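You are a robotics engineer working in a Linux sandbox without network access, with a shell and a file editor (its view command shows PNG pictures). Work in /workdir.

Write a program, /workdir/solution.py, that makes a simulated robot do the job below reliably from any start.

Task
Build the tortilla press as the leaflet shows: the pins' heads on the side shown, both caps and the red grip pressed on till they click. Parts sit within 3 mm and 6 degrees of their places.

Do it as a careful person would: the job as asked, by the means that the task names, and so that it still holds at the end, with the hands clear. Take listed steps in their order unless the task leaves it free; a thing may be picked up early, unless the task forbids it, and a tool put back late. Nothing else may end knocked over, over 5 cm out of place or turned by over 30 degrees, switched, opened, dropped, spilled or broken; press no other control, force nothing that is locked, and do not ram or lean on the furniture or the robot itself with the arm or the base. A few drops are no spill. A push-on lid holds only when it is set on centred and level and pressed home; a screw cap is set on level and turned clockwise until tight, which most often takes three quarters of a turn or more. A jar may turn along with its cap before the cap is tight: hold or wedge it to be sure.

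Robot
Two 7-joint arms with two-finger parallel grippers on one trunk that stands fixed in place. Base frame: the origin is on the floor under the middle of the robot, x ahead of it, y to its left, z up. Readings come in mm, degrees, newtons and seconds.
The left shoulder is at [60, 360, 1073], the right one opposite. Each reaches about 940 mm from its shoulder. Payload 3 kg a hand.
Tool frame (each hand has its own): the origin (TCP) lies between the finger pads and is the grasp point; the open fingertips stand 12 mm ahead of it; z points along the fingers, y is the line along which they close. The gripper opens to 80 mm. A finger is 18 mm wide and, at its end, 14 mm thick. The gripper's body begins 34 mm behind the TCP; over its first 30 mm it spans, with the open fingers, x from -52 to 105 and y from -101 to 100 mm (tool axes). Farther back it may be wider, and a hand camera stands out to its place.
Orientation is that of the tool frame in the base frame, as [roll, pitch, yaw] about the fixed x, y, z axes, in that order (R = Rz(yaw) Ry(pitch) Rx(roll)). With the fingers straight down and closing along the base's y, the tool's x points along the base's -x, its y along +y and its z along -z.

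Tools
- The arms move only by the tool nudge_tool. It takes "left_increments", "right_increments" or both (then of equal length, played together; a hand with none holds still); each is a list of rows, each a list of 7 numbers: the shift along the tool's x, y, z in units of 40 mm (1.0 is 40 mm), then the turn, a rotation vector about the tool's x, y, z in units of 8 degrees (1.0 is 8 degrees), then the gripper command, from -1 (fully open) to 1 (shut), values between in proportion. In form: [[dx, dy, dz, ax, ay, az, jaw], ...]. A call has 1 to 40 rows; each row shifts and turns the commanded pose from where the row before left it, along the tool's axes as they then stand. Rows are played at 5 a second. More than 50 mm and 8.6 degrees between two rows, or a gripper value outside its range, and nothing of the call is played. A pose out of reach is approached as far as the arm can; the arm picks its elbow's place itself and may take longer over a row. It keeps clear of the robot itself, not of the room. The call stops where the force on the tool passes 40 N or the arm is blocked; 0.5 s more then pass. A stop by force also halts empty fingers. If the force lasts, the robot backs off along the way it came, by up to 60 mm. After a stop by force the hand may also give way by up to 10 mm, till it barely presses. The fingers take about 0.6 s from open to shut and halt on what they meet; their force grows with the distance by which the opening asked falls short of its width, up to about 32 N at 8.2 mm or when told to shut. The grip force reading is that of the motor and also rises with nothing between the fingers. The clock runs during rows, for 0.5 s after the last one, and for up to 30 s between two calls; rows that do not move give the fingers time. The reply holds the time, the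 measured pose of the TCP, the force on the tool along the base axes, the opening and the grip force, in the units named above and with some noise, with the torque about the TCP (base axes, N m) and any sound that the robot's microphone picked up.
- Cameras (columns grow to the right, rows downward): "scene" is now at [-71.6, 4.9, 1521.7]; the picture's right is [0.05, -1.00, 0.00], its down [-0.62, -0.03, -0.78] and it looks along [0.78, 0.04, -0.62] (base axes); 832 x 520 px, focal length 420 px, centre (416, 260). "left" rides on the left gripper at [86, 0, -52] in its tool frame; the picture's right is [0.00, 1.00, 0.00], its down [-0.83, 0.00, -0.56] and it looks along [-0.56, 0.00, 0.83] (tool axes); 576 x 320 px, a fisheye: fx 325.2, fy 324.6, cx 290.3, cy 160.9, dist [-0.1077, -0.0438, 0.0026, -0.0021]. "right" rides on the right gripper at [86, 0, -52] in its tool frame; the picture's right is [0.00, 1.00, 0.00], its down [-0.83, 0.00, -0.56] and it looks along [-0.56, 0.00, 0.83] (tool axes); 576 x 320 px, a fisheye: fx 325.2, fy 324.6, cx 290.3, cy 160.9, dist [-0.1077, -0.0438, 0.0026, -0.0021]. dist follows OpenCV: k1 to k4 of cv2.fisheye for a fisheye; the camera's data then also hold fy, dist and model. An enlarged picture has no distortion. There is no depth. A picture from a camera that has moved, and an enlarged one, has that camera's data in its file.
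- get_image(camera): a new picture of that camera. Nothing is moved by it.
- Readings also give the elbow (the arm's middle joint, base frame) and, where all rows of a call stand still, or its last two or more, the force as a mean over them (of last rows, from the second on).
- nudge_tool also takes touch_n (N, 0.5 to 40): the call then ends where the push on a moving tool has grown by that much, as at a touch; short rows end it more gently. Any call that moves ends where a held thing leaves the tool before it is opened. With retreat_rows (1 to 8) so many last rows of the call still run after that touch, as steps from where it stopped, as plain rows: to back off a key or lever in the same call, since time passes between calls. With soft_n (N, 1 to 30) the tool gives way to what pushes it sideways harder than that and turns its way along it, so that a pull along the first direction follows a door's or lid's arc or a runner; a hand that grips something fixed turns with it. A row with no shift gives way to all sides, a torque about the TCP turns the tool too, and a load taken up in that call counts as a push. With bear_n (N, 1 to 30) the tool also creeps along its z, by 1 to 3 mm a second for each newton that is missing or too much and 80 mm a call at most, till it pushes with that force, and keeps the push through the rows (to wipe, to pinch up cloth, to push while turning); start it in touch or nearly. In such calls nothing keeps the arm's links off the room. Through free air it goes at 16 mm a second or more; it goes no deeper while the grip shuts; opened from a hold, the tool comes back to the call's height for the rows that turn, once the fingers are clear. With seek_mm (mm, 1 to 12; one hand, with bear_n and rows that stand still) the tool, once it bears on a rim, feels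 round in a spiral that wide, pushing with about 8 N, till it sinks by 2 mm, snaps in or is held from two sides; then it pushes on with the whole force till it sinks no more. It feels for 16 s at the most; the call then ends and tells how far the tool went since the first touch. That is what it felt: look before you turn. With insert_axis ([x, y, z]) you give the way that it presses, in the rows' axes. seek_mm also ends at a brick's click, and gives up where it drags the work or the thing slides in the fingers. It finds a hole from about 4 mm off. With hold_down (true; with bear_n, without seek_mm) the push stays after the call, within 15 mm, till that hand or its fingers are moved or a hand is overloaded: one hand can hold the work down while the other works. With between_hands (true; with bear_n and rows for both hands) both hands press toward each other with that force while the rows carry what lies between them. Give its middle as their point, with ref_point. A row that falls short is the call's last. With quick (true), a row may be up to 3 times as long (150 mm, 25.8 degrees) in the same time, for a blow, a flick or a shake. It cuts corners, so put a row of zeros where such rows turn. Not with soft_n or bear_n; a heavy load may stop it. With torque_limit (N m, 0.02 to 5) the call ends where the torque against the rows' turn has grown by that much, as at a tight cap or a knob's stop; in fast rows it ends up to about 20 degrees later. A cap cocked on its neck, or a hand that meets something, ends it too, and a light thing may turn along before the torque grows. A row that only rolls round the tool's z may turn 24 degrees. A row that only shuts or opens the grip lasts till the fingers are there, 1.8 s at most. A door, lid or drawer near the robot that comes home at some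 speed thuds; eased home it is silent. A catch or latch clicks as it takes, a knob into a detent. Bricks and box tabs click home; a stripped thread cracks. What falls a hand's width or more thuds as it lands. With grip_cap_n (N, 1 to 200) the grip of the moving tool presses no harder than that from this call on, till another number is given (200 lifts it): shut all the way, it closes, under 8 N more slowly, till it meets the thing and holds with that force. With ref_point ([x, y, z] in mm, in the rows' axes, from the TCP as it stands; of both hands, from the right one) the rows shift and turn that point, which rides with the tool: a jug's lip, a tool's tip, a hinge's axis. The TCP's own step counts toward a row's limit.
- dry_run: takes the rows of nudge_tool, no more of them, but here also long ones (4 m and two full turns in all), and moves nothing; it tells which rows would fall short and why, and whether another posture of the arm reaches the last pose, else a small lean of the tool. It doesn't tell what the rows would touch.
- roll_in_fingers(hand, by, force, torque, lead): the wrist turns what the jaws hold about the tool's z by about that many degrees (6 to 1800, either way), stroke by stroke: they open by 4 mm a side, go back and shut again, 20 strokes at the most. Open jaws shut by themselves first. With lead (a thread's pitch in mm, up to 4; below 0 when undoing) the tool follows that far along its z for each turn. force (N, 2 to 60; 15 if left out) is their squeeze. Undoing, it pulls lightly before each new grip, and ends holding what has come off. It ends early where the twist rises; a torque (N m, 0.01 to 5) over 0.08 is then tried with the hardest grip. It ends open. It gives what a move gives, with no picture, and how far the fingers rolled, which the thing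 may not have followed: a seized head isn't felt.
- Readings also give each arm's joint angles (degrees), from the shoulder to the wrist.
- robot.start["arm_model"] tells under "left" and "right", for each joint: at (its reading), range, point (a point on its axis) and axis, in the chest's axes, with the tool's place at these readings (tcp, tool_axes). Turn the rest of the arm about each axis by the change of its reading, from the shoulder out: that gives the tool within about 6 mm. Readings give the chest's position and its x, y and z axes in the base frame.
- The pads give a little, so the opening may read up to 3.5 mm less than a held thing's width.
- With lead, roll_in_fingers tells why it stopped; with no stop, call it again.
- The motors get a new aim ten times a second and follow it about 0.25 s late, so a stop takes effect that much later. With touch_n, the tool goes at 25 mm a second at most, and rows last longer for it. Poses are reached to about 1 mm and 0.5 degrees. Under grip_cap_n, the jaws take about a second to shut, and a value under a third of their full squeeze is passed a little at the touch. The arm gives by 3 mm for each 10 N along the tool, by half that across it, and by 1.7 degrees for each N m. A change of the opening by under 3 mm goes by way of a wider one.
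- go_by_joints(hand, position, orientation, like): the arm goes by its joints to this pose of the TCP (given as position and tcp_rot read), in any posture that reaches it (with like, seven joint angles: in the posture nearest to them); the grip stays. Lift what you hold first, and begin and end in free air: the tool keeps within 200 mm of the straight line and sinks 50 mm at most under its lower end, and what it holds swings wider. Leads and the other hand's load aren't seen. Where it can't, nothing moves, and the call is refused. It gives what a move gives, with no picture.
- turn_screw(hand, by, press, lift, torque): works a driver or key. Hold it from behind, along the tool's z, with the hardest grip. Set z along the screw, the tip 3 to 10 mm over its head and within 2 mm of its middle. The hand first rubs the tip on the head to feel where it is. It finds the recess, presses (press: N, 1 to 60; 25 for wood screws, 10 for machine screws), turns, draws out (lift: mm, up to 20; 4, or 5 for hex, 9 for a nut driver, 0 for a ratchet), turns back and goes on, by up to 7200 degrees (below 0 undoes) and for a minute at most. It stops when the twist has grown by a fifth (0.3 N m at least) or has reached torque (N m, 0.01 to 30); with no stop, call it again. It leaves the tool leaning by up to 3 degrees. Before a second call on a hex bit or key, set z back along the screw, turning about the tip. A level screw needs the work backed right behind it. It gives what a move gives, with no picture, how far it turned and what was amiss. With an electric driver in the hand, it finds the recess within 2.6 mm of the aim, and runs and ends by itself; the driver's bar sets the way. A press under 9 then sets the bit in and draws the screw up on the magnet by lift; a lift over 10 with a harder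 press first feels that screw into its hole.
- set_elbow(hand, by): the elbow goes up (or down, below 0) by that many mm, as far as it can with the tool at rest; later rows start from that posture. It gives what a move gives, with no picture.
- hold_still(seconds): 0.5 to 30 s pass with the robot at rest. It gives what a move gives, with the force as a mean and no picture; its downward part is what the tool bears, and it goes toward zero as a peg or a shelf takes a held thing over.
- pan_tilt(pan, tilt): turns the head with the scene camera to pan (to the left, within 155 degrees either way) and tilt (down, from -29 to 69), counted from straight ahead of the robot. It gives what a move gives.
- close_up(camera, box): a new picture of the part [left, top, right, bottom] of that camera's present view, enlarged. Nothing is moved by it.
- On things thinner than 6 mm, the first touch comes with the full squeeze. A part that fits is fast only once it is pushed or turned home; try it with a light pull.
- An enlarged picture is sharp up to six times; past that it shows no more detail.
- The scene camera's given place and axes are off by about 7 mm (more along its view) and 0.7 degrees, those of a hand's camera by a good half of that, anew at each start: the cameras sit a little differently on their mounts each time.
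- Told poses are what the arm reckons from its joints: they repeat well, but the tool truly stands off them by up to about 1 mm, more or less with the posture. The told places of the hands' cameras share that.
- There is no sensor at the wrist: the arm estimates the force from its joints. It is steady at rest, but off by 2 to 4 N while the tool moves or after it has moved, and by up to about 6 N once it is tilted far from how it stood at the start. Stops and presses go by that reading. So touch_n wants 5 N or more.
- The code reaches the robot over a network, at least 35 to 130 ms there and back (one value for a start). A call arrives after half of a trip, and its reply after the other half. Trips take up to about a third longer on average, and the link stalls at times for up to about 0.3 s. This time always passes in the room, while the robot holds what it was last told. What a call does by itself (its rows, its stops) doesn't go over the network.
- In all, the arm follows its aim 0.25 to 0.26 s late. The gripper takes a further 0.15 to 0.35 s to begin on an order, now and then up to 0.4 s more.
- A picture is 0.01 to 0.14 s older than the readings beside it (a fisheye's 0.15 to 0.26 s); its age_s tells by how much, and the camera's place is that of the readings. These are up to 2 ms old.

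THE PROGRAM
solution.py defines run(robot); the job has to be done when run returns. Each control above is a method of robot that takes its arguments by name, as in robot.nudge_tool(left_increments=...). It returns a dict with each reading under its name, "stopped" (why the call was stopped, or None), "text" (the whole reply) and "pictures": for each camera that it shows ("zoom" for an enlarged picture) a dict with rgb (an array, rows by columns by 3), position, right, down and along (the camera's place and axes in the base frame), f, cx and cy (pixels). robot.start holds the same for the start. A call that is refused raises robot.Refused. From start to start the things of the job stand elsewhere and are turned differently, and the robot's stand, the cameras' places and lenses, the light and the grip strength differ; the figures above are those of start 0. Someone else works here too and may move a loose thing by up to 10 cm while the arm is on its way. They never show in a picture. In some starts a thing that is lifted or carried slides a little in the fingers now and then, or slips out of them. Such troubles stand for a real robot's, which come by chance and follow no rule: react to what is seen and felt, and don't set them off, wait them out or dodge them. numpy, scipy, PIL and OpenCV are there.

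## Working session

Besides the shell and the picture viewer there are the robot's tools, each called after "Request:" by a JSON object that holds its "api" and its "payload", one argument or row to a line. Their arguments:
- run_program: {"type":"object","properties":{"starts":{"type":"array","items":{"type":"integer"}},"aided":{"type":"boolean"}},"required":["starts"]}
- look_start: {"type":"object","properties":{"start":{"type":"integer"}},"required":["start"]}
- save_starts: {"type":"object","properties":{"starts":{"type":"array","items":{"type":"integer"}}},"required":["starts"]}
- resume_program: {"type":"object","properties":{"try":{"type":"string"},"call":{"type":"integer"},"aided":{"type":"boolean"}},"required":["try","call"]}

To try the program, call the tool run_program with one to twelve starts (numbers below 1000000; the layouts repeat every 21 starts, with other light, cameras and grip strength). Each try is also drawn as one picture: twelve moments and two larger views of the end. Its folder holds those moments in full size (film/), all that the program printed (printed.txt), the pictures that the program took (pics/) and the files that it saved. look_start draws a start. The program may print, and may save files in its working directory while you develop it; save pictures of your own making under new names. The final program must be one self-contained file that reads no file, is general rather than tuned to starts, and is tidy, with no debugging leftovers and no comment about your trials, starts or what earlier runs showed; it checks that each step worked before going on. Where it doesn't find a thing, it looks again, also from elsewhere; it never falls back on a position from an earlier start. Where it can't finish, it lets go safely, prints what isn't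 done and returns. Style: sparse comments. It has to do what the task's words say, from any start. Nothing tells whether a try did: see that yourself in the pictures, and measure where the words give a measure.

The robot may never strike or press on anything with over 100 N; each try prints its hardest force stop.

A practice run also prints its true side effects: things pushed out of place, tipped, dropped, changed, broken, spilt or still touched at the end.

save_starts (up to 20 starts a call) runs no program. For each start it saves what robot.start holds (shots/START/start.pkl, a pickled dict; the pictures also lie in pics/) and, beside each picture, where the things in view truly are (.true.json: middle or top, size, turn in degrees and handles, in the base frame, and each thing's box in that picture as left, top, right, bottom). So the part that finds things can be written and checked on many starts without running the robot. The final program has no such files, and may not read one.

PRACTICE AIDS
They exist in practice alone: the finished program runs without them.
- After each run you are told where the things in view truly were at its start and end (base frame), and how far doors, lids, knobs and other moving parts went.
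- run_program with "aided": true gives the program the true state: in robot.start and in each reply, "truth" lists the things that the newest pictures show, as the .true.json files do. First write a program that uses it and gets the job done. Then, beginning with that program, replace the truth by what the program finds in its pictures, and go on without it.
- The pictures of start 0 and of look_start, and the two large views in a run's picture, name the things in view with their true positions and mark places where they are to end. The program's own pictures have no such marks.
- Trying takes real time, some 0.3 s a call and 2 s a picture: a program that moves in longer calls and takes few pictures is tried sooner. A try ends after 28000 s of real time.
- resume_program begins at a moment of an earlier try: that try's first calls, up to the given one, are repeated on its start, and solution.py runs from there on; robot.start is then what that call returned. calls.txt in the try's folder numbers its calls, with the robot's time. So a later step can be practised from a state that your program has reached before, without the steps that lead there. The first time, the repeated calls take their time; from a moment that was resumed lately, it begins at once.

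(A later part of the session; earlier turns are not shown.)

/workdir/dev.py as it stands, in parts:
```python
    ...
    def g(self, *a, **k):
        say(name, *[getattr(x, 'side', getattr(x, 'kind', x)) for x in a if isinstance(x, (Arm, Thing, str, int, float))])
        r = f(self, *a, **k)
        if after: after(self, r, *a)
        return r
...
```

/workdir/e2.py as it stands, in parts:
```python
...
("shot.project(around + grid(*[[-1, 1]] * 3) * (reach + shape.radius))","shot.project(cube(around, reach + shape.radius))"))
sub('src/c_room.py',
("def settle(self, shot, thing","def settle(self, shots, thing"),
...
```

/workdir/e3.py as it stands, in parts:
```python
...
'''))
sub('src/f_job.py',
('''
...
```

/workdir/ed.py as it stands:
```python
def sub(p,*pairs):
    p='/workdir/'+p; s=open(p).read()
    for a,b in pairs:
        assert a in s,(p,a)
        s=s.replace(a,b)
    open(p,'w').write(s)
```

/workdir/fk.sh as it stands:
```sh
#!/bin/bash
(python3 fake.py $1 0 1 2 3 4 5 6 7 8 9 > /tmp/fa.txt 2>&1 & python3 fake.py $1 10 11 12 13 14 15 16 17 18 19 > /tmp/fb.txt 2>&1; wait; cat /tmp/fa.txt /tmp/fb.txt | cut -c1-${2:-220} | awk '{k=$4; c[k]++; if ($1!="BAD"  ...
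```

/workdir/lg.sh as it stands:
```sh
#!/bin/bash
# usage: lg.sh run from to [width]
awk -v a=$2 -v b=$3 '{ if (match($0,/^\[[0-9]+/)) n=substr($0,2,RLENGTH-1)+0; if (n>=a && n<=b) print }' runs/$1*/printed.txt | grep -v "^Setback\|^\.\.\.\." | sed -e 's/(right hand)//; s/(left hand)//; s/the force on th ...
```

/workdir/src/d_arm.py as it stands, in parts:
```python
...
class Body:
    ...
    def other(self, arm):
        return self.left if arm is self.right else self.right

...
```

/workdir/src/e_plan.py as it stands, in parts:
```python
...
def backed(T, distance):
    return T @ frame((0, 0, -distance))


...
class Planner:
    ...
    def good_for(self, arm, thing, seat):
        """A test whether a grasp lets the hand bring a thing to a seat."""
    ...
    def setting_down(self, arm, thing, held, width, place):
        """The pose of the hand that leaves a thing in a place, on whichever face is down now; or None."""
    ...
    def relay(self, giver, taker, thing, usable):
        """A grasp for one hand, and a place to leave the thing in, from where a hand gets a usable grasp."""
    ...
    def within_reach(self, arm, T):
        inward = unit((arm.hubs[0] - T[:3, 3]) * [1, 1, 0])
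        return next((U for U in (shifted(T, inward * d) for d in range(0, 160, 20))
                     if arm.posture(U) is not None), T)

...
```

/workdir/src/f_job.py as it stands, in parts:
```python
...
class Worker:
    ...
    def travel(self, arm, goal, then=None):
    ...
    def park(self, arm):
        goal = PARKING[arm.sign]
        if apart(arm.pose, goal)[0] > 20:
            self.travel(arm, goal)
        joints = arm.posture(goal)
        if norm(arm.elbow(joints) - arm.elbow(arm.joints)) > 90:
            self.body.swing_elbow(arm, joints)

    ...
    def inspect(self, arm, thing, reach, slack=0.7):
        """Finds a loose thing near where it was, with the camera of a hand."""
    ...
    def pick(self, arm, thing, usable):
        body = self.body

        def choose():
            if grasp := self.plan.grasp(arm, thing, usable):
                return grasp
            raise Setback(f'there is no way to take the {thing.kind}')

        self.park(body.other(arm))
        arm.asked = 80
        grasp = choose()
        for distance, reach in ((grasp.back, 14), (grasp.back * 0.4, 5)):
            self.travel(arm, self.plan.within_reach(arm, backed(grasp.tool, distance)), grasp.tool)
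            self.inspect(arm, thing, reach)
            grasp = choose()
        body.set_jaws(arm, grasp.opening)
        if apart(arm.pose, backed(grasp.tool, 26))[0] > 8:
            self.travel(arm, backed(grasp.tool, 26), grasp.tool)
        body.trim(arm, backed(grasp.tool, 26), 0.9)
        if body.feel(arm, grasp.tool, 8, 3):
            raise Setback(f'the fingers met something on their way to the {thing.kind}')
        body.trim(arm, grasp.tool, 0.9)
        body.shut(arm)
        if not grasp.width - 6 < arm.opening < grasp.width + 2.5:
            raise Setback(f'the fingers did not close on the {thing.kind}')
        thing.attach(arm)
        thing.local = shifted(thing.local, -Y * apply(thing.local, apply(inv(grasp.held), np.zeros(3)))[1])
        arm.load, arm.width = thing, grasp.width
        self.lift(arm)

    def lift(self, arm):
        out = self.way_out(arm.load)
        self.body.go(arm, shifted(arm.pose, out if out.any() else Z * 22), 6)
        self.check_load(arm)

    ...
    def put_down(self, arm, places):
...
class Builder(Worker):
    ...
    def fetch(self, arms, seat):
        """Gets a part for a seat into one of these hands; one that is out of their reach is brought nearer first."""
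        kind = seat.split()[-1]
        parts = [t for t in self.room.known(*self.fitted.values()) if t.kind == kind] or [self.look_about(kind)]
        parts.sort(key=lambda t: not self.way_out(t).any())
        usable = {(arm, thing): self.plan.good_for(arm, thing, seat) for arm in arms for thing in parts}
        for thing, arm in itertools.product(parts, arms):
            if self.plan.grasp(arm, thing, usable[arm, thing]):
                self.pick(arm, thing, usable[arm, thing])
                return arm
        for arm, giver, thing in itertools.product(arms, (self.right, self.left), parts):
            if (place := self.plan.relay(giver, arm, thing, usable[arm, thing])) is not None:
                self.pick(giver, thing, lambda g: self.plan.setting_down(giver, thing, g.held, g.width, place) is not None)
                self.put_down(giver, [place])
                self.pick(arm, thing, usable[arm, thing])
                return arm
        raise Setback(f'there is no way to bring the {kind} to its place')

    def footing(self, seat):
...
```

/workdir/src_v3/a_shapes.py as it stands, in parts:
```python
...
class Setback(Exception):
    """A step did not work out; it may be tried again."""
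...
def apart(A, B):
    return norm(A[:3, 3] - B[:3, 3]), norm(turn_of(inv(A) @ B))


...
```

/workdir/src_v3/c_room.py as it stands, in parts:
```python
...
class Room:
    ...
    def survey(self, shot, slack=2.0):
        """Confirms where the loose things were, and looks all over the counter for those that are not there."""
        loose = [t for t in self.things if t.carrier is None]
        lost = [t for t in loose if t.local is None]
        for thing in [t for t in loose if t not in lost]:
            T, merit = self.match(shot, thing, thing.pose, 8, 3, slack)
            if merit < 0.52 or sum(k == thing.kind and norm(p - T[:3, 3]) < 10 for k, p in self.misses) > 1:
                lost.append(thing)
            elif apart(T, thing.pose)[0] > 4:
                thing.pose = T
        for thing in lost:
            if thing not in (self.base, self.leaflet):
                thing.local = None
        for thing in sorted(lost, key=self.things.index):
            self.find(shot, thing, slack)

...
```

```bash
cd /workdir; ./lg.sh 020_start38 0 70 150 | head -120
```

```text
[0 0s] first_look 0
[2 4s] pan_tilt
[3 4s] fit calibrate fingers [3] 0.93 moved [0.2 0.2 0.4] [0.2 0.1 0. ]
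[4 4s] fit calibrate fingers [4] 0.96 moved [ 0.8 -0. -0.7] [ 0.2 0.1 -0.2]
[8 4s] locate_base 25 3
[9 11s] inspect left base 25 3
[10 11s] match base 0.76 [-15.7 2.1 1.3] [-0. -0. 0.3]
[12 11s] -> [808.7 135.3 915.6] -2.1 err [-2.2 1.2 1.8] yaw -0 tilt 0
[12 11s] top 915.6 front 500.0 right -356.0
[12 11s] leaflet [778.7 495. 916.5] -3 err [1.5 2.9 0.6] yaw 1 tilt 0
[12 11s] base [808.7 135.3 915.6] -2 err [-2.2 1.2 1.8] yaw -0 tilt 0
[12 11s] plate [609.3 405.2 916.9] -78 err [-6.6 -0.7 1.9] yaw 1 tilt 0
[12 11s] block [702.7 677.9 930.7] 81 err [-5.3 1.9 0.7] yaw 1 tilt 0
[12 11s] lever [770.2 -26.2 928.3] -4 err [-4.8 0.8 2.3] yaw 0 tilt 90
[12 11s] grip [ 738.1 -111.9 928.3] -14 err [ 0.1 0.1 -0.7] yaw 0 tilt 90
[12 11s] rest [ 830.1 -199.3 915.5] 95 err [-0.9 1. 1. ] yaw 1 tilt 0
[12 11s] cap [ 604.8 -107.6 924.3] -71 err [-1.2 -0.6 0.3] yaw 1 tilt 90
[12 11s] cap [587.6 -55.5 924.5] -112 err [-1.4 -0.5 0.5] yaw 3 tilt 90
[12 11s] pin [ 858.1 -196.6 929.8] 97 err [-0.9 0. -0.2] yaw 3 tilt 90
[12 11s] pin [ 800.9 -201.3 930.6] 95 err [-2.1 -0.6 0.6] yaw 1 tilt 90
[12 11s] STEP plate cpu 7
[12 11s] pick left plate
[13 22s] inspect left plate 14
[14 22s] match plate 0.87 [ 5.7 3.7 -1.3] [ 0. -0.1 -0.1]
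[15 22s] -> [615. 408.9 915.6] -78.5 err [-1. 3. 0.6] yaw 1 tilt 0
[16 25s] inspect left plate 5
[17 25s] match plate 0.93 [ 0.3 -2.4 -0.7] [0.6 0. 0.1]
[18 25s] -> [615.3 406.4 915. ] -78.4 err [-0.7 0.4 0. ] yaw 1 tilt 0
[21 31s] nudge 11 t8 l [617.2 400.1 949.3] F[-0.9 1.8 1.7] w48.0 
[24 36s] holds plate w 32.1 [10. 0. 33.2] joints [ 0. 8.6 -5.6 123.5 9.1 47.9 -90. ]
[24 36s] slide_in left plate 1.5 -2.5
[25 43s] sight left plate
[27 43s] fit sight base [27] 0.77 moved [0.2 0.1 0. ] [ 0. 0. -0.1]
[28 43s] fit look_in_hand plate [28, 26, 27] 0.79 moved [-0.2 -0.1 0. ] [-0. -0. -0.3]
[28 43s] fit look_in_hand plate [28, 26, 27] 0.79 moved [-0.2 -0.1 0. ] [-0. -0. -0.3]
[28 43s] fit look_in_hand plate [28, 26, 27] 0.73 moved [ 4.9 -0. 2.1] [-0. 3.9 -0.4]
[28 43s] in base [ 1.8 0.9 94. ] r[-0.2 -0.1 0.4] err [ 0. -0.2 0.2] yaw 0 tilt 0 | base err [-2.2 1.2 1.8] yaw -0 tilt 0
[31 47s] sight left plate
[33 47s] fit sight base [33] 0.75 moved [0.1 0.1 0. ] [ 0. 0. -0.1]
[34 47s] fit look_in_hand plate [34, 32, 33] 0.80 moved [0. 0. 0.] [-0. 0. 0.]
[34 47s] fit look_in_hand plate [34, 32, 33] 0.80 moved [0. 0. 0.] [-0. 0. 0.]
[34 47s] fit look_in_hand plate [34, 32, 33] 0.75 moved [-3.7 0. -3.2] [-0. -4.5 0. ]
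[34 47s] in base [ 0.2 -0.1 86.8] r[ 0.3 -0. -0.2] err [-0.6 -0.4 -0. ] yaw 1 tilt 0 | base err [-2.2 1.2 1.8] yaw -0 tilt 0
[38 58s] nudge 40 t8 l [ 795.9 135.8 1026.6] F[ 0.1 0.6 -4. ] w32.1 stopped in row 34 : TOUCHc
[40 62s] sight left plate
[42 62s] fit sight base [42] 0.77 moved [0.1 0.1 0. ] [ 0. 0. -0.]
[43 62s] fit look_in_hand plate [43, 41, 42] 0.80 moved [ 0.6 0. -0.2] [-0. 1.2 -0. ]
[43 62s] fit look_in_hand plate [43, 41, 42] 0.80 moved [-0.2 0. 0.1] [-0. -0.3 -0. ]
[43 62s] fit look_in_hand plate [43, 41, 42] 0.72 moved [3.3 0.1 2.3] [-0. 3.5 -0.1]
[43 62s] in base [-0.7 -0.6 93.6] r[-0.2 1.2 -0.1] err [ 0. 0.3 -0.2] yaw 1 tilt 1 | base err [-2.2 1.2 1.8] yaw -0 tilt 0
[45 64s] sight left plate
[47 64s] fit sight base [47] 0.75 moved [0.1 0.2 0. ] [ 0. 0. -0.1]
[48 64s] fit look_in_hand plate [48, 46, 47] 0.81 moved [ 0. 0. -0.] [-0. 0. 0.]
[48 64s] fit look_in_hand plate [48, 46, 47] 0.81 moved [ 0. 0. -0.] [-0. 0. 0.]
[48 64s] fit look_in_hand plate [48, 46, 47] 0.72 moved [3.5 0.1 3.4] [-0. 3.9 -0.1]
[48 64s] in base [ 0.6 0.1 86.5] r[-0.2 0.2 -0.2] err [-0.2 -0.1 -0.3] yaw 1 tilt 0 | base err [-2.2 1.2 1.8] yaw -0 tilt 0
[49 72s] nudge 40 t8 l [ 798.1 135.3 1025. ] F[ 1.3 2.1 -4. ] w32.1 stopped in row 33 : TOUCHc
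[51 76s] sight left plate
[53 76s] fit sight base [53] 0.78 moved [0.1 0.1 0. ] [ 0. 0. -0.1]
[54 76s] fit look_in_hand plate [54, 52, 53] 0.82 moved [ 0.7 -0. -0.3] [-0. 1.2 -0. ]
[54 76s] fit look_in_hand plate [54, 52, 53] 0.81 moved [-0.2 -0. -0.1] [-0. -0.3 -0. ]
[54 76s] fit look_in_hand plate [54, 52, 53] 0.64 moved [3.7 0.1 4.2] [-0. 4.6 -0.1]
[54 76s] in base [-0.4 0.2 93.6] r[ 0.1 0.9 -0.2] err [-0.8 0.1 -0.2] yaw 1 tilt 1 | base err [-2.2 1.2 1.8] yaw -0 tilt 0
[61 91s] nudge 40 t8 l [ 799.5 136.1 1011.6] F[ 0.2 0.1 -3.9] w32.1 
[62 96s] nudge 21 t8 l [799.9 135.6 983.3] F[-0.2 -0.9 -4.1] w32.1 
[62 96s] let_go left base 130
[65 101s] fit refit base [65] 0.82 moved [ 1.9 -0.2 -1.2] [ 0. 0.1 -0. ]
[65 101s] measure plate plate
[65 101s] fit refit plate [65] 0.93 moved [-0.4 0.4 -1.7] [-0.2 -0.2 -0.1]
[65 101s] error plate True [0.2 0.7 0.5] 0.3565720379524917 err [-0.8 0.3 -0.4] yaw 1 tilt 0 | base err [-0.2 0.9 0.6] yaw -0 tilt 0
[65 101s] STEP low pin cpu 11
[65 101s] slide_base 0 165.75069670271728
[66 104s] inspect left base 10
[67 104s] match base 0.81 [0.1 0.8 0.1] [-0. 0.3 -0.1]
[68 104s] -> [810.9 135.8 915. ] -2.0 err [-0. 1.5 1.2] yaw -0 tilt 0
```

```bash
cd /workdir; grep -n "SETBACK\|STEP\|pick\|put_down" runs/020_start38*/printed.txt | cut -c1-150 | head -60; ls runs/020_start38*
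```

```text
21:[12 11s] STEP plate cpu 7
22:[12 11s] pick left plate
71:[65 101s] STEP low pin cpu 11
93:[94 149s] pick right pin
127:[123 209s] STEP low cap cpu 16
128:[123 209s] pick left cap
158:[157 280s] STEP block cpu 17
159:[157 280s] pick left block
163:[160 290s] SETBACK there is no way to take the block
194:[171 303s] STEP block cpu 19
195:[171 303s] pick left block
199:[173 311s] SETBACK there is no way to take the block
230:[184 325s] STEP block cpu 20
231:[184 325s] pick left block
235:[186 333s] SETBACK there is no way to take the block
266:[197 347s] STEP block cpu 22
267:[197 347s] pick left block
271:[199 355s] SETBACK there is no way to take the block
302:[210 369s] STEP block cpu 24
303:[210 369s] pick left block
307:[212 377s] SETBACK there is no way to take the block
338:[223 391s] STEP block cpu 26
339:[223 391s] pick left block
343:[225 399s] SETBACK there is no way to take the block
calls.txt
ck_block_157.pkl
ck_block_171.pkl
ck_block_184.pkl
ck_block_197.pkl
ck_block_210.pkl
ck_block_223.pkl
ck_low_cap_123.pkl
ck_low_pin_65.pkl
ck_plate_12.pkl
film
film.png
fits.pkl
moves.pkl
pics
printed.txt
solution.py
```

```bash
cd /workdir; cat > /tmp/e.py <<'EOF'
from ed import sub
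sub('src/c_room.py', ("elif apart(T, thing.pose)[0] > 4:", "elif apart(T, thing.pose)[0] > 8:"))
sub('src/f_job.py',
('''        body = self.body

        def choose():
            if grasp := self.plan.grasp(arm, thing, usable):
                return grasp
            raise Setback(f'there is no way to take the {thing.kind}')

        self.park(body.other(arm))
        arm.asked = 80
        grasp = choose()
        for distance, reach in ((grasp.back, 14), (grasp.back * 0.4, 5)):
            self.travel(arm, self.plan.within_reach(arm, backed(grasp.tool, distance)), grasp.tool)
            self.inspect(arm, thing, reach)
            grasp = choose()
        body.set_jaws''',
'''        """Takes a thing up, unless a closer look leaves no usable grasp for it; tells whether it did."""
        body = self.body
        self.park(body.other(arm))
        arm.asked = 80
        grasp = self.plan.grasp(arm, thing, usable)
        for share, reach in ((1, 14), (0.4, 5)):
            if grasp:
                self.travel(arm, self.plan.within_reach(arm, backed(grasp.tool, grasp.back * share)), grasp.tool)
                self.inspect(arm, thing, reach)
                grasp = self.plan.grasp(arm, thing, usable)
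        if not grasp:
            return False
        body.set_jaws'''),
('''        arm.load, arm.width = thing, grasp.width
        self.lift(arm)
''', '''        arm.load, arm.width = thing, grasp.width
        self.lift(arm)
        return True
'''),
('''        usable = {(arm, thing): self.plan.good_for(arm, thing, seat) for arm in arms for thing in parts}
        for thing, arm in itertools.product(parts, arms):
            if self.plan.grasp(arm, thing, usable[arm, thing]):
                self.pick(arm, thing, usable[arm, thing])
                return arm
        for arm, giver, thing in itertools.product(arms, (self.right, self.left), parts):
            if (place := self.plan.relay(giver, arm, thing, usable[arm, thing])) is not None:
                self.pick(giver, thing, lambda g: self.plan.setting_down(giver, thing, g.held, g.width, place) is not None)
                self.put_down(giver, [place])
                self.pick(arm, thing, usable[arm, thing])
                return arm
        raise Setback(f'there is no way to bring the {kind} to its place')
''',
'''        options = [(arm, thing, self.plan.good_for(arm, thing, seat)) for thing in parts for arm in arms]
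        for _ in range(4):
            for option in options:
                if self.plan.grasp(*option) and self.pick(*option):
                    return option[0]
            self.bring_nearer(options)
        raise Setback(f'there is no way to bring the {kind} to its place')

    def bring_nearer(self, options):
        """Moves a part to where a hand gets a usable grasp on it."""
        for giver, (taker, thing, usable) in itertools.product((self.right, self.left), options):
            if (place := self.plan.relay(giver, taker, thing, usable)) is not None:
                if self.pick(giver, thing, lambda g: self.plan.setting_down(giver, thing, g.held, g.width, place) is not None):
                    self.put_down(giver, [place])
                return
        raise Setback(f'the {options[0][1].kind} is out of reach')
'''))
EOF
python3 /tmp/e.py; python3 build.py dev.py; cat fake.py | head -120
```

```text
import sys,pickle,time,traceback,json,glob
import t2
src=''.join(open(f).read() for f in sorted(glob.glob('/workdir/src/[a-h]_*.py')))
exec(compile(src,'sol','exec'))
class Fake:
    class Refused(Exception): pass
    def __init__(s,n):
        s.start=pickle.load(open(f'shots/{n}/start.pkl','rb')); s.r={k:v for k,v in s.start.items() if k not in('pictures',)}; s.rows=0; s.calls=0; s.log=[]
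        s.T={h:frame(s.r[h+'_position'],Rotation.from_euler('xyz',s.r[h+'_tcp_rot'],degrees=True).as_matrix()) for h in('left','right')}; s.stop={'left':0,'right':0}
    def nudge_tool(s,**k):
        s.calls+=1
        for h in('left','right'):
            for r in k.get(h+'_increments',[]):
                assert norm(r[:3])*40<=50 and norm(r[3:6])*8<=8.6,r
                s.T[h]=s.T[h]@frame(np.array(r[:3])*40,rot(np.array(r[3:6])*8)); s.rows+=1
                s.r[h+'_gripper_width']=max(40*(1-r[6]),s.stop[h])
                if r[6]<1: s.stop[h]=0
                a=getattr(s.job,h); q=s.r[h+'_joint angles']=a.track(np.array(s.r[h+'_joint angles']),[s.T[h]])[0]
                if s.job.room.right:
                    w=[s.job.plan.link_gap(a,q),a.spare(q),q[3]]; s.worst=np.minimum(s.worst,w)
                    if (w[0]<10 or w[1]<0) and '-b' in sys.argv: print('BAD',h,'call',s.calls,[x.name for x in traceback.extract_stack()][2:-3],np.round(w),np.round(s.T[h][:3,3]),np.round(q))
            s.r[h+'_position']=s.T[h][:3,3]; s.r[h+'_tcp_rot']=Rotation.from_matrix(s.T[h][:3,:3]).as_euler('xyz',degrees=True)
        s.r['text']=''; return s.r
    worst=[999]*3; swings=0
    def go_by_joints(s,hand,like,**k): "-s" in sys.argv and print("SW",hand,np.round(s.T[hand][:3,3]),np.round(s.r[hand+"_joint angles"]),np.round(like),getattr(s.job,hand).load is not None); s.r[hand+'_joint angles']=np.array(like); s.swings+=1; return s.r
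def make(n,verbose=False):
    L,tr=t2.load(n); f=Fake(n); J=Builder(f); f.job=J; R=J.room
    try: R.front,R.right,lp,rp=pickle.load(open(f'cache/{n}.pkl','rb'))
    except Exception:
        sh=t2.pano(L); Q=t2.Room(); Q.find_counter(sh); Q.find(sh,Q.leaflet,10); Q.find(sh,Q.base,10); seen=Q.base.pose; Q.base.pose=tr['base'][0]; sh.pose=sh.pose@Q.register(sh,seen); Q.leaflet.local=None; Q.find_counter(sh); Q.survey(sh)
        R.front,R.right,lp,rp=Q.front,Q.right,Q.leaflet.pose,Q.rest.pose; pickle.dump((R.front,R.right,lp,rp),open(f'cache/{n}.pkl','wb'))
    tr['leaflet']=[lp]; a,b=tr['pin']; tr['rest']=[frame((a[:3,3]+b[:3,3])/2-Z*14.7,a[:3,:3])]
    for t in R.things: t.local=tr[t.kind].pop()
    ev=f.log
    def first(a):
        J.ready=True; J.body.play({arm: arm.leg(arm.pose, PARKING[arm.sign], 36) for arm in J.body.arms}, 1)
    J.first_look=first; J.inspect=lambda *a,**k:None; J.sight=lambda *a:None; J.refit=lambda *a,**k:True; J.look_in_hand=lambda *a:True; J.body.shoot=lambda *a:None; J.butt_lever=lambda a:None
    g0=J.plan.grasp
    def grasp(arm,thing,usable):
        g=g0(arm,thing,usable)
        if g: J.last=g,thing
        return g
    J.plan.grasp=grasp
    d0=J.plan.drag
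    def drag(*a):
        J.last=None; return d0(*a)
    J.plan.drag=drag
    sh0=J.body.shut
    def desc(T):
        z=T[:3,2]; x=T[:3,0]; y=T[:3,1]
        return 'h%.0f t%.0f l%.0f'%(np.degrees(np.arctan2(y[0],-y[1]))+0,np.degrees(np.arcsin(-x[2]/max(np.hypot(x[2],z[2]),1e-9))),np.degrees(np.arcsin(y[2])))
    def shut(arm,o=0):
        if J.last and norm(J.last[0].tool[:3,3]-arm.pose[:3,3])<3:
            f.stop[arm.side]=J.last[0].width; ev.append(f'{arm.side[0]}:{J.last[1].kind}{J.last[0].width}@{arm.pose[0,3]-R.front:.0f},{arm.pose[1,3]:.0f},{arm.pose[2,3]-915:.0f} {desc(arm.pose)}')
        else: f.stop[arm.side]=0 if o else 66; ev.append(f'{arm.side[0]}:hold{o} {desc(arm.pose)}')
        sh0(arm,o)
    J.body.shut=shut
    def press(arm,seat,helper=None): J.slide_in(arm,seat,0,-5)
    J.press=press
    lg=J.let_go
    def let_go(arm,*a,**k):
        ev.append('->'+desc(arm.pose) if arm.load else '-> base %.0f,%.0f,%.0f'%(R.base.pose[0,3]-R.front,R.base.pose[1,3],yaw_of(R.base.pose))); lg(arm,*a,**k)
    J.let_go=let_go
    def measure(shot,thing,seat):
        thing.local=frame(SEATS[seat][0][:3,3],thing.local[:3,:3]); return True
    J.measure=measure
    J.overview=lambda:None
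    return J,f
if __name__=='__main__':
    import os; os.makedirs('cache',exist_ok=True)
    v='-v' in sys.argv
    for n in map(int,[a for a in sys.argv[1:] if a[0]!='-'] or range(20)):
        J,f=make(n); t0=time.time(); res='ok'
        try:
            J.first_look(0)
            for s in SEATS: J.step(s)
            J.review()
        except Setback as e: res=f'FAIL {e} at {traceback.extract_tb(e.__traceback__)[-2].name}'
        print(n,res,list(J.fitted)[-1:],'rows',f.rows,'calls',f.calls,'cpu %.0f'%(time.time()-t0),'front',J.room.front,'gap/spare/j4',np.round(f.worst),'swings',f.swings,flush=True)
        if v or res!='ok': print('   ',' | '.join(f.log))
```

```bash
cd /workdir; ./lg.sh 020_start38 65 94 150;  ./lg.sh 020_start38 157 160 150 | head; ./lg.sh 020_start34 0 1000 150 | grep -A14 "slide_base" | head -60
```

```text
[65 101s] fit refit base [65] 0.82 moved [ 1.9 -0.2 -1.2] [ 0. 0.1 -0. ]
[65 101s] measure plate plate
[65 101s] fit refit plate [65] 0.93 moved [-0.4 0.4 -1.7] [-0.2 -0.2 -0.1]
[65 101s] error plate True [0.2 0.7 0.5] 0.3565720379524917 err [-0.8 0.3 -0.4] yaw 1 tilt 0 | base err [-0.2 0.9 0.6] yaw -0 tilt 0
[65 101s] STEP low pin cpu 11
[65 101s] slide_base 0 165.75069670271728
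[66 104s] inspect left base 10
[67 104s] match base 0.81 [0.1 0.8 0.1] [-0. 0.3 -0.1]
[68 104s] -> [810.9 135.8 915. ] -2.0 err [-0. 1.5 1.2] yaw -0 tilt 0
[71 111s] nudge 13 t8 l [702.3 139.4 980.3] F[ 0.5 -0.2 1.4] w79.9 
[74 122s] nudge 37 t28 l [533.7 165.7 979.2] F[11.8 -1.2 1.2] w66.1 
[74 122s] let_go left
[76 126s] locate_base 25
[77 128s] inspect left base 25 0.7
[78 128s] match base 0.77 [17.7 -2. -0.9] [ 0. 0.4 -1.1]
[80 128s] -> [660.7 162.4 914.6] -1.6 err [-0.1 1.3 0.8] yaw 0 tilt 0
[81 131s] inspect left base 10
[82 131s] match base 0.81 [0.4 0.2 0.2] [-0. 0.2 -0. ]
[83 131s] -> [661.2 162.6 915.2] -1.6 err [0.4 1.4 1.4] yaw 0 tilt 0
[85 136s] nudge 12 t8 l [552.4 165.3 979.3] F[ 1.6 -0.3 2. ] w78.1 
[88 142s] nudge 7 t28 l [533.8 166.3 979.3] F[12.5 -0.5 1.6] w66.1 
[88 142s] let_go left
[90 146s] locate_base 25
[91 149s] inspect left base 25 0.7
[92 149s] match base 0.81 [ 0.5 -0.5 -1. ] [ 0. 0.4 -0.1]
[94 149s] -> [643.6 165.1 914.4] -0.5 err [-0.2 0.9 0.6] yaw 1 tilt 0
[94 149s] pick right pin
[157 280s] fit refit base [157] 0.85 moved [-0.1 0.1 -0.4] [ 0. -0. 0.]
[157 280s] measure cap low cap
[157 280s] fit refit cap [157] 0.93 moved [ 0.1 0.3 -0.2] [ 0.3 -0.2 -0. ]
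[157 280s] error low cap True [0.4 0.3 0.3] 0.363993234573653 err [-0.1 0.2 0.5] yaw 1 tilt 90 | base err [0.1 0.4 0.9] yaw 1 tilt 0
[157 280s] STEP block cpu 17
[157 280s] pick left block
[159 290s] inspect left block 14
[160 290s] match block 0.86 [ 5.3 -1.7 -0.4] [-0.2 0.1 0.1]
[160 290s] -> [708. 676.2 930.3] 80.8 err [-0. 0.2 0.3] yaw 1 tilt 0
[160 290s] SETBACK there is no way to take the block
[12 11s] slide_base 6.217248937900877e-15 -21.203866292111197
[13 17s] inspect right base 10
[14 17s] match base 0.85 [ 0.2 -0.3 0.5] [-0. -0.1 0. ]
[15 17s] -> [822.6 -21.4 916.5] -6.2 err [0.3 0.5 2.7] yaw -0 tilt 0
[17 23s] nudge 13 t8 r [713.8 -9.9 981.1] F[1.5 1.3 1.8] w80.2 
[20 30s] nudge 19 t28 r [635.6 -22.2 980.8] F[7.9 0.2 1.5] w66.1 
[20 30s] let_go right
[22 35s] locate_base 25
[23 38s] inspect right base 25 0.7
[24 38s] match base 0.82 [ 2.8 0.1 -0.4] [ 0. -0.1 -0. ]
[26 38s] -> [747.8 -23.1 915.9] -0.5 err [ 0.5 -0.1 2.1] yaw -0 tilt 0
[26 38s] pick left plate
[28 47s] inspect left plate 14
[29 47s] match plate 0.90 [ 2. -1. -1.4] [ 0.1 -0.2 0.1]
[30 47s] -> [764.8 237.8 915.8] -95.8 err [-0.3 -0.2 0.8] yaw 0 tilt 0
--
[60 107s] slide_base 0 20.732062607897547
[61 110s] inspect left base 10
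[62 110s] match base 0.79 [0.4 0.3 0.7] [-0.1 0.2 0. ]
[63 110s] -> [747.3 -23.5 916.7] -0.4 err [ 0. -0.5 2.9] yaw -0 tilt 0
[65 115s] nudge 12 t8 l [638.2 -23.7 980.4] F[ 0.5 -1.3 1.2] w79.8 
[68 121s] nudge 11 t28 l [629.7 13.3 980.1] F[ -0.4 -12.5 -0.3] w66.9 
[68 121s] let_go left
[70 125s] locate_base 25
[71 128s] inspect left base 25 0.7
[72 128s] match base 0.78 [ 1. -5.1 -0.8] [ 0. 0.2 -3.5]
[74 128s] -> [739.9 2.5 915.8] -6.4 err [-0.3 -0.5 2. ] yaw -0 tilt 0
[75 131s] inspect left base 10
[76 131s] match base 0.79 [0.1 0.1 0.4] [0. 0.2 0.1]
[77 131s] -> [740.1 2.6 916.6] -6.3 err [-0.1 -0.4 2.8] yaw -0 tilt 0
[79 136s] nudge 12 t8 l [632.3 14.9 980.9] F[ 0.1 -1. 0.9] w79.0 
```

```bash
cd /workdir; time ./fk.sh -b
```

```text
0 ok ['grip'] rows 2074 calls 188 cpu 9 front 502.0 gap/spare/j4 [83. 19. 51.] swings 1
1 ok ['grip'] rows 1874 calls 179 cpu 8 front 498.0 gap/spare/j4 [64.  7. 53.] swings 2
2 ok ['grip'] rows 1972 calls 177 cpu 10 front 502.0 gap/spare/j4 [31. 13. 43.] swings 4
3 ok ['grip'] rows 1882 calls 167 cpu 9 front 504.0 gap/spare/j4 [21.  6. 35.] swings 3
4 ok ['grip'] rows 1753 calls 165 cpu 6 front 548.0 gap/spare/j4 [33.  9. 45.] swings 6
5 ok ['grip'] rows 1626 calls 153 cpu 5 front 500.0 gap/spare/j4 [40. 34. 54.] swings 2
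6 ok ['grip'] rows 2097 calls 186 cpu 9 front 496.0 gap/spare/j4 [92. 12. 50.] swings 2
7 ok ['grip'] rows 1806 calls 165 cpu 6 front 502.0 gap/spare/j4 [25.  9. 48.] swings 4
8 ok ['grip'] rows 1991 calls 185 cpu 8 front 550.0 gap/spare/j4 [36. 15. 41.] swings 2
9 ok ['grip'] rows 2013 calls 177 cpu 8 front 508.0 gap/spare/j4 [26. 16. 53.] swings 2
10 ok ['grip'] rows 1733 calls 166 cpu 5 front 504.0 gap/spare/j4 [15. 12. 57.] swings 1
11 ok ['grip'] rows 2145 calls 193 cpu 11 front 506.0 gap/spare/j4 [12. 14. 48.] swings 3
12 ok ['grip'] rows 1927 calls 182 cpu 9 front 500.0 gap/spare/j4 [18. 13. 40.] swings 8
13 ok ['grip'] rows 1884 calls 178 cpu 8 front 602.0 gap/spare/j4 [59.  9. 43.] swings 4
14 ok ['grip'] rows 1917 calls 165 cpu 7 front 508.0 gap/spare/j4 [15. 21. 48.] swings 0
15 ok ['grip'] rows 1771 calls 165 cpu 6 front 502.0 gap/spare/j4 [25. 13. 61.] swings 3
16 ok ['grip'] rows 1767 calls 167 cpu 8 front 508.0 gap/spare/j4 [46. 12. 50.] swings 1
BAD right call 26 ['fit_loose', 'fetch', 'pick', 'travel', 'follow'] [  8.  72. 102.] [ 643. -143. 1093.] [ 14.  11.   4. 102.   9.  65. -58.]
17 ok ['grip'] rows 1851 calls 171 cpu 9 front 496.0 gap/spare/j4 [ 8. 14. 49.] swings 9
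18 ok ['grip'] rows 1880 calls 169 cpu 7 front 502.0 gap/spare/j4 [18.  5. 48.] swings 3
19 ok ['grip'] rows 1910 calls 179 cpu 10 front 502.0 gap/spare/j4 [21. 10. 47.] swings 2
real	1m20.328s
user	2m38.074s
sys	0m0.220s
```

Request:
{"api": "run_program", "payload": {
  "starts": [38,33,23,27,29,32,24,25,39,35,22,28],
  "aided": true
}}

```text
start 38: the program ran to its end; ended at 663 s after 353 calls; force stops 0; side effects: none; picture: runs/021_start38/film.png
truly, at the start (base frame, mm): press base middle [811.0, 134.0, 970.0], turned -2.0 degrees; top plate middle [616.0, 406.0, 940.0], turned -79.0 degrees; pressure block middle [708.0, 676.0, 930.0], turned -100.0 degrees; press lever middle [775.0, -27.0, 926.0], turned 176.0 degrees; pivot pin middle [803.0, -201.0, 930.0], turned 94.0 degrees; pivot pin middle [859.0, -197.0, 930.0], turned 94.0 degrees; lever grip middle [738.0, -112.0, 929.0], turned 166.0 degrees; pin cap middle [589.0, -55.0, 924.0], turned -25.0 degrees; pin cap middle [606.0, -107.0, 924.0], turned 18.0 degrees; pin rest middle [832.0, -213.0, 923.0], turned -86.0 degrees; tortilla press leaflet middle [874.0, 486.0, 1048.0], turned -94.0 degrees
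truly, at the end (base frame, mm): press base middle [652.0, 160.0, 970.0], turned -3.0 degrees; top plate middle [636.0, 161.0, 973.0], turned -3.0 degrees; pressure block middle [707.0, 157.0, 983.0], turned -3.0 degrees; press lever middle [642.0, 161.0, 1009.0], turned -4.0 degrees; pivot pin middle [543.0, 162.0, 977.0], turned -3.0 degrees; pivot pin middle [757.0, 152.0, 1008.0], turned -3.0 degrees; lever grip middle [500.0, 167.0, 1009.0], turned 52.0 degrees; pin cap middle [759.0, 199.0, 1008.0], turned -3.0 degrees; pin cap middle [545.0, 208.0, 977.0], turned -3.0 degrees; fridge door middle [351.0, -719.0, 1262.0], turned to 0.0 degrees (shut 0.0, open 112.0)
truly, parts that move: fridge door turns from 0 (shut) to 112 (open) degrees: 0 at the start, 0 to 0 on the way, 0 at the end; wrap drawer slides from 0 (shut) to 357 (open) mm: 0 at the start, 0 to 0 on the way, 0 at the end; baking tool drawer slides from 0 (shut) to 357 (open) mm: 0 at the start, 0 to 0 on the way, 0 at the end
]
[352 659s]    error high cap True [ 0.  -0.6 -0.5] 0.11206790223293354 err [-0.6  1.  -0.9] yaw 1 tilt 90 | base err [-0.7  1.2  0.5] yaw 1 tilt 0
[352 659s] measure grip grip
[352 659s]   fit refit grip [350] 0.93 moved [ 0.8 -0.1  0.4] [-0.1 -0.8 -0.1]
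[352 659s]    error grip True [ 1.  -0.3  0.2] 0.7265043744513011 err [ 0.4 -0.4  0.2] yaw 36 tilt 90 | base err [-0.7  1.2  0.5] yaw 1 tilt 0
The plate is 2.0 mm and 0.4 degrees from its place.
The low pin is 0.8 mm and 1.3 degrees from its place.
The low cap is 0.7 mm and 0.1 degrees from its place.
The block is 1.2 mm and 0.2 degrees from its place.
The lever is 1.6 mm and 0.9 degrees from its place.
The high pin is 1.1 mm and 0.6 degrees from its place.
The high cap is 0.8 mm and 0.1 degrees from its place.
The grip is 1.1 mm and 0.7 degrees from its place.
[352 659s] free_hands
The press is built.
...................................................................................................
...................................................................................................
...................................................................................................
...................................................................................................
...................................................................................................
...................................................................................................
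...................................................................................................
...................................................................................................
...................................................................................................
...................................................................................................
...................................................................................................
...................................................................................................
...................................................................................................
...................................................................................................
...................................................................................................

[353 663s] END 8 [(17, 'the plate is not where it was'), (220, 'the pin is out of reach'), (233, 'the pin is out of reach')] cpu 41

start 33: the program ran to its end; ended at 455 s after 240 calls; force stops 0; side effects: none; picture: runs/021_start33/film.png
truly, at the start (base frame, mm): press base middle [756.0, 135.0, 970.0], turned -7.0 degrees; top plate middle [650.0, 454.0, 940.0], turned -98.0 degrees; pressure block middle [614.0, 660.0, 930.0], turned 48.0 degrees; press lever middle [740.0, -16.0, 926.0], turned 172.0 degrees; pivot pin middle [855.0, -113.0, 930.0], turned 80.0 degrees; pivot pin middle [910.0, -123.0, 930.0], turned 80.0 degrees; lever grip middle [645.0, -93.0, 929.0], turned -165.0 degrees; pin cap middle [724.0, -218.0, 924.0], turned 32.0 degrees; pin cap middle [679.0, -285.0, 924.0], turned -20.0 degrees
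truly, at the end (base frame, mm): press base middle [648.0, 172.0, 970.0], turned -1.0 degrees; top plate middle [631.0, 172.0, 973.0], turned -1.0 degrees; pressure block middle [703.0, 171.0, 983.0], turned 179.0 degrees; press lever middle [637.0, 172.0, 1009.0], turned 0.0 degrees; pivot pin middle [539.0, 171.0, 977.0], turned -1.0 degrees; pivot pin middle [910.0, -123.0, 930.0], turned -164.0 degrees; lever grip middle [645.0, -93.0, 929.0], turned -165.0 degrees; pin cap middle [540.0, 217.0, 977.0], turned -1.0 degrees; pin cap middle [679.0, -285.0, 924.0], turned -20.0 degrees; fridge door middle [351.0, -719.0, 1262.0], turned to 0.0 degrees (shut 0.0, open 112.0)
truly, parts that move: fridge door turns from 0 (shut) to 112 (open) degrees: 0 at the start, 0 to 0 on the way, 0 at the end; wrap drawer slides from 0 (shut) to 357 (open) mm: 0 at the start, 0 to 0 on the way, 0 at the end; baking tool drawer slides from 0 (shut) to 357 (open) mm: 0 at the start, 0 to 0 on the way, 0 at the end
2] 0.6934214159392522 err [-2.4  0.3  0.2] yaw 0 tilt 90 | base err [ 1.2 -0.3  1.8] yaw -0 tilt 0
[239 449s] measure block block
[239 449s]   fit refit block [237] 0.80 moved [-1.5  0.   1.7] [0.2 0.3 0.1]
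[239 449s]    error block True [-0.4 -0.5  1.7] 0.3975533578824661 err [-0.3 -0.9  2.3] yaw -0 tilt 0 | base err [ 1.2 -0.3  1.8] yaw -0 tilt 0
[239 449s] measure lever lever
[239 449s]   fit refit lever [237] 0.93 moved [0.1 0.3 1.4] [-0.1  0.7 -0. ]
[239 449s]    error lever True [-1.  -0.   1.4] 0.7660418806361292 err [0.4 0.1 2. ] yaw -1 tilt 90 | base err [ 1.2 -0.3  1.8] yaw -0 tilt 0
[239 449s] STEP high pin cpu 41
[239 449s] SETBACK the pin is out of reach
Setback: the pin is out of reach.
[239 449s] free_hands
Not fitted: high pin, high cap, grip.
...................................................................................................
...................................................................................................
...................................................................................................
...................................................................................................
...................................................................................................
...................................................................................................
...................................................................................................
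...................................................................................................
...................................................................................................
...................................................................................................
...................................................................................................
...................................................................................................
...................................................................................................
...................................................................................................
...................................................................................................

[240 455s] END 5 [(194, 'the pin is out of reach'), (203, 'the pin is out of reach'), (212, 'the pin is out of reach'), (221, 'the pin is out of reach'), (230, 'the pin is out of reach'), (239, 'the pin is out of reach')] cpu 42

start 23: the program ran to its end; ended at 668 s after 349 calls; force stops 0; side effects: none; picture: runs/021_start23/film.png
truly, at the start (base frame, mm): press base middle [725.0, 70.0, 970.0], turned 173.0 degrees; top plate middle [674.0, 335.0, 940.0], turned -94.0 degrees; pressure block middle [544.0, 447.0, 930.0], turned -178.0 degrees; press lever middle [727.0, -71.0, 926.0], turned 180.0 degrees; pivot pin middle [838.0, -155.0, 930.0], turned 83.0 degrees; pivot pin middle [893.0, -162.0, 930.0], turned 83.0 degrees; lever grip middle [710.0, -132.0, 929.0], turned -164.0 degrees; pin cap middle [684.0, -242.0, 924.0], turned -15.0 degrees; pin cap middle [535.0, -163.0, 924.0], turned -6.0 degrees; pin rest middle [864.0, -172.0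, 923.0], turned -97.0 degrees
truly, at the end (base frame, mm): press base middle [647.0, 110.0, 970.0], turned 2.0 degrees; top plate middle [631.0, 109.0, 973.0], turned 1.0 degrees; pressure block middle [702.0, 111.0, 983.0], turned 1.0 degrees; press lever middle [638.0, 110.0, 1009.0], turned -2.0 degrees; pivot pin middle [539.0, 104.0, 977.0], turned -178.0 degrees; pivot pin middle [753.0, 110.0, 1008.0], turned 2.0 degrees; lever grip middle [496.0, 106.0, 1009.0], turned 80.0 degrees; pin cap middle [752.0, 157.0, 1008.0], turned 2.0 degrees; pin cap middle [537.0, 150.0, 977.0], turned 2.0 degrees
truly, parts that move: wrap drawer slides from 0 (shut) to 357 (open) mm: 0 at the start, 0 to 0 on the way, 0 at the end; baking tool drawer slides from 0 (shut) to 357 (open) mm: 0 at the start, 0 to 0 on the way, 0 at the end
5] yaw -0 tilt 0
[348 664s] measure grip grip
[348 664s]   fit refit grip [346] 0.95 moved [ 1.5 -0.2  0.9] [ 0.3 -1.   0.1]
[348 664s]    error grip True [1.7 0.1 0.7] 1.1543107818965368 err [-0.5 -0.1  2.2] yaw 12 tilt 90 | base err [-1.4 -0.4  1.5] yaw -0 tilt 0
The plate is 2.1 mm and 0.3 degrees from its place.
The low pin is 2.1 mm and 0.4 degrees from its place.
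The low cap is 1.9 mm and 1.0 degrees from its place.
The block is 1.8 mm and 0.6 degrees from its place.
The lever is 2.3 mm and 0.8 degrees from its place.
The high pin is 1.1 mm and 0.2 degrees from its place.
The high cap is 0.5 mm and 0.1 degrees from its place.
The grip is 1.8 mm and 1.2 degrees from its place.
[348 664s] free_hands
The press is built.
...................................................................................................
...................................................................................................
...................................................................................................
...................................................................................................
...................................................................................................
...................................................................................................
...................................................................................................
...................................................................................................
...................................................................................................
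...................................................................................................
...................................................................................................
...................................................................................................
...................................................................................................
...................................................................................................
...................................................................................................

[349 668s] END 8 [(17, 'the plate is not where it was'), (102, 'the right hand did not get to its place (stopped in row 9 (right hand): the held thing left the tool; the commanded pose is now the measured one)'), (102, 'the pin has slipped out of the hand')] cpu 36

start 27: the program ran to its end; ended at 768 s after 396 calls; force stops 1, the hardest at 40 N; side effects: none; picture: runs/021_start27/film.png
truly, at the start (base frame, mm): press base middle [750.0, -76.0, 970.0], turned 172.0 degrees; top plate middle [652.0, 139.0, 940.0], turned -176.0 degrees; pressure block middle [588.0, 373.0, 930.0], turned -147.0 degrees; press lever middle [709.0, -210.0, 926.0], turned -180.0 degrees; pivot pin middle [778.0, -322.0, 930.0], turned 123.0 degrees; pivot pin middle [825.0, -292.0, 930.0], turned 123.0 degrees; lever grip middle [626.0, -275.0, 929.0], turned -171.0 degrees; pin cap middle [637.0, -330.0, 924.0], turned 17.0 degrees; pin cap middle [639.0, -389.0, 924.0], turned -29.0 degrees; pin rest middle [809.0, -318.0, 923.0], turned -57.0 degrees; tortilla press leaflet middle [879.0, 260.0, 1048.0], turned -90.0 degrees
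truly, at the end (base frame, mm): press base middle [639.0, 6.0, 970.0], turned 3.0 degrees; top plate middle [622.0, 5.0, 973.0], turned 2.0 degrees; pressure block middle [693.0, 8.0, 983.0], turned 2.0 degrees; press lever middle [629.0, 5.0, 1009.0], turned 1.0 degrees; pivot pin middle [745.0, 7.0, 1008.0], turned 3.0 degrees; pivot pin middle [530.0, -3.0, 977.0], turned 3.0 degrees; lever grip middle [487.0, -1.0, 1009.0], turned -49.0 degrees; pin cap middle [743.0, 53.0, 1008.0], turned -177.0 degrees; pin cap middle [528.0, 44.0, 977.0], turned 3.0 degrees
truly, parts that move: wrap drawer slides from 0 (shut) to 357 (open) mm: 0 at the start, 0 to 0 on the way, 0 at the end; baking tool drawer slides from 0 (shut) to 357 (open) mm: 0 at the start, 0 to 0 on the way, 0 at the end
 base err [-3.5 -1.6  2.9] yaw -1 tilt 0
[395 763s] measure grip grip
[395 763s]   fit refit grip [393] 0.94 moved [ 4.6 -0.2  0.4] [ 0.1 -0.8  0. ]
[395 763s]    error grip False [4.5 0.2 0.2] 0.9055017599657469 err [ 0.7 -0.3  1. ] yaw -39 tilt 90 | base err [-3.5 -1.6  2.9] yaw -1 tilt 0
The plate is 1.5 mm and 0.8 degrees from its place.
The low pin is 1.2 mm and 0.3 degrees from its place.
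The low cap is 1.2 mm and 0.8 degrees from its place.
The block is 1.6 mm and 1.5 degrees from its place.
The lever is 0.5 mm and 0.7 degrees from its place.
The high pin is 2.4 mm and 0.4 degrees from its place.
The high cap is 1.0 mm and 0.2 degrees from its place.
[395 763s] free_hands
The press is built.
...................................................................................................
...................................................................................................
...................................................................................................
...................................................................................................
...................................................................................................
...................................................................................................
...................................................................................................
...................................................................................................
...................................................................................................
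...................................................................................................
...................................................................................................
...................................................................................................
...................................................................................................
...................................................................................................
...................................................................................................

[396 768s] END 8 [(82, 'the base met something'), (103, 'the base met something'), (295, 'the left hand did not get to its place (stopped in row 18 (left hand): the held thing left the tool; the commanded pose is now the measured one)'), (295, 'the cap has slipped out of the hand')] cpu 34

start 29: the program ran to its end; ended at 664 s after 347 calls; force stops 0; side effects: none; picture: runs/021_start29/film.png
truly, at the start (base frame, mm): press base middle [766.0, 23.0, 970.0], turned 171.0 degrees; top plate middle [696.0, 296.0, 940.0], turned -99.0 degrees; pressure block middle [624.0, 499.0, 930.0], turned -60.0 degrees; press lever middle [759.0, -110.0, 926.0], turned -180.0 degrees; pivot pin middle [751.0, -293.0, 930.0], turned 58.0 degrees; pivot pin middle [798.0, -322.0, 930.0], turned 58.0 degrees; lever grip middle [784.0, -199.0, 929.0], turned 171.0 degrees; pin cap middle [608.0, -186.0, 924.0], turned 5.0 degrees; pin cap middle [675.0, -217.0, 924.0], turned -21.0 degrees; pin rest middle [767.0, -319.0, 923.0], turned -122.0 degrees
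truly, at the end (base frame, mm): press base middle [689.0, 98.0, 970.0], turned 7.0 degrees; top plate middle [672.0, 96.0, 973.0], turned 6.0 degrees; pressure block middle [744.0, 103.0, 983.0], turned 6.0 degrees; press lever middle [680.0, 97.0, 1009.0], turned 6.0 degrees; pivot pin middle [795.0, 108.0, 1008.0], turned 7.0 degrees; pivot pin middle [582.0, 82.0, 977.0], turned 7.0 degrees; lever grip middle [539.0, 81.0, 1009.0], turned -54.0 degrees; pin cap middle [789.0, 154.0, 1008.0], turned 7.0 degrees; pin cap middle [577.0, 128.0, 977.0], turned 7.0 degrees
truly, parts that move: wrap drawer slides from 0 (shut) to 357 (open) mm: 0 at the start, 0 to 0 on the way, 0 at the end; baking tool drawer slides from 0 (shut) to 357 (open) mm: 0 at the start, 0 to 0 on the way, 0 at the end
[346 659s] measure cap high cap
[346 659s]   fit refit cap [344] 0.75 moved [ 1.   0.9 -0.1] [-0.  -0.2  0.6]
[346 659s]    error high cap True [ 1.1  1.  -0.7] 0.7685472318234265 err [ 1.  -1.8  0.6] yaw -0 tilt 90 | base err [ 0.  -1.7  2.1] yaw -1 tilt 0
[346 659s] measure grip grip
[346 659s]   fit refit grip [344] 0.91 moved [0.6 0.1 0.3] [-0.6 -1.7  0.3]
[346 659s]    error grip True [0.6 0.4 0. ] 1.8742830886752737 err [-0.7 -0.6  1.2] yaw -30 tilt 90 | base err [ 0.  -1.7  2.1] yaw -1 tilt 0
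The plate is 1.0 mm and 0.9 degrees from its place.
The low pin is 0.9 mm and 1.2 degrees from its place.
The low cap is 0.9 mm and 0.1 degrees from its place.
The block is 1.6 mm and 0.9 degrees from its place.
The lever is 3.2 mm and 1.2 degrees from its place.
The high pin is 1.7 mm and 0.4 degrees from its place.
The high cap is 1.6 mm and 0.8 degrees from its place.
The grip is 0.7 mm and 1.9 degrees from its place.
[346 659s] free_hands
The press is built.
...................................................................................................
...................................................................................................
...................................................................................................
...................................................................................................
...................................................................................................
...................................................................................................
...................................................................................................
...................................................................................................
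...................................................................................................
...................................................................................................
...................................................................................................
...................................................................................................
...................................................................................................
...................................................................................................
...................................................................................................

[347 664s] END 8 [] cpu 28

start 32: the program ran to its end; ended at 594 s after 322 calls; force stops 1, the hardest at 40 N; side effects: none; picture: runs/021_start32/film.png
truly, at the start (base frame, mm): press base middle [698.0, 74.0, 970.0], turned 170.0 degrees; top plate middle [657.0, 393.0, 940.0], turned 76.0 degrees; pressure block middle [676.0, 585.0, 930.0], turned -136.0 degrees; press lever middle [709.0, -60.0, 926.0], turned 180.0 degrees; pivot pin middle [835.0, -153.0, 930.0], turned 116.0 degrees; pivot pin middle [885.0, -128.0, 930.0], turned 116.0 degrees; lever grip middle [706.0, -154.0, 929.0], turned -153.0 degrees; pin cap middle [754.0, -224.0, 924.0], turned 19.0 degrees; pin cap middle [657.0, -281.0, 924.0], turned 33.0 degrees; pin rest middle [866.0, -153.0, 923.0], turned -64.0 degrees
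truly, at the end (base frame, mm): press base middle [639.0, 153.0, 970.0], turned 4.0 degrees; top plate middle [621.0, 151.0, 973.0], turned 3.0 degrees; pressure block middle [693.0, 155.0, 983.0], turned -177.0 degrees; press lever middle [628.0, 152.0, 1009.0], turned 3.0 degrees; pivot pin middle [530.0, 142.0, 977.0], turned 3.0 degrees; pivot pin middle [885.0, -128.0, 930.0], turned -179.0 degrees; lever grip middle [706.0, -154.0, 929.0], turned -153.0 degrees; pin cap middle [528.0, 189.0, 977.0], turned 3.0 degrees; pin cap middle [657.0, -281.0, 924.0], turned 33.0 degrees
truly, parts that move: wrap drawer slides from 0 (shut) to 357 (open) mm: 0 at the start, 0 to 0 on the way, 0 at the end; baking tool drawer slides from 0 (shut) to 357 (open) mm: 0 at the start, 0 to 0 on the way, 0 at the end
796898041284094 err [-2.4 -0.1  0.6] yaw 1 tilt 90 | base err [ 0.6 -0.4  1.8] yaw -0 tilt 0
[321 588s] measure block block
[321 588s]   fit refit block [319] 0.90 moved [-1.5  0.3  1.4] [-1.  -0.1  0.2]
[321 588s]    error block True [-0.8 -0.6  1.4] 0.987169623719461 err [-0.4  0.4  1.9] yaw 0 tilt 0 | base err [ 0.6 -0.4  1.8] yaw -0 tilt 0
[321 588s] measure lever lever
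[321 588s]   fit refit lever [319] 0.92 moved [-0.4  0.6  2.4] [-0.6  0.8 -0.1]
[321 588s]    error lever True [-1.4  0.5  2.4] 1.0879005209665373 err [-0.6  0.3  3. ] yaw 1 tilt 90 | base err [ 0.6 -0.4  1.8] yaw -0 tilt 0
[321 588s] STEP high pin cpu 45
[321 588s] SETBACK the pin is out of reach
Setback: the pin is out of reach.
[321 588s] free_hands
Not fitted: high pin, high cap, grip.
...................................................................................................
...................................................................................................
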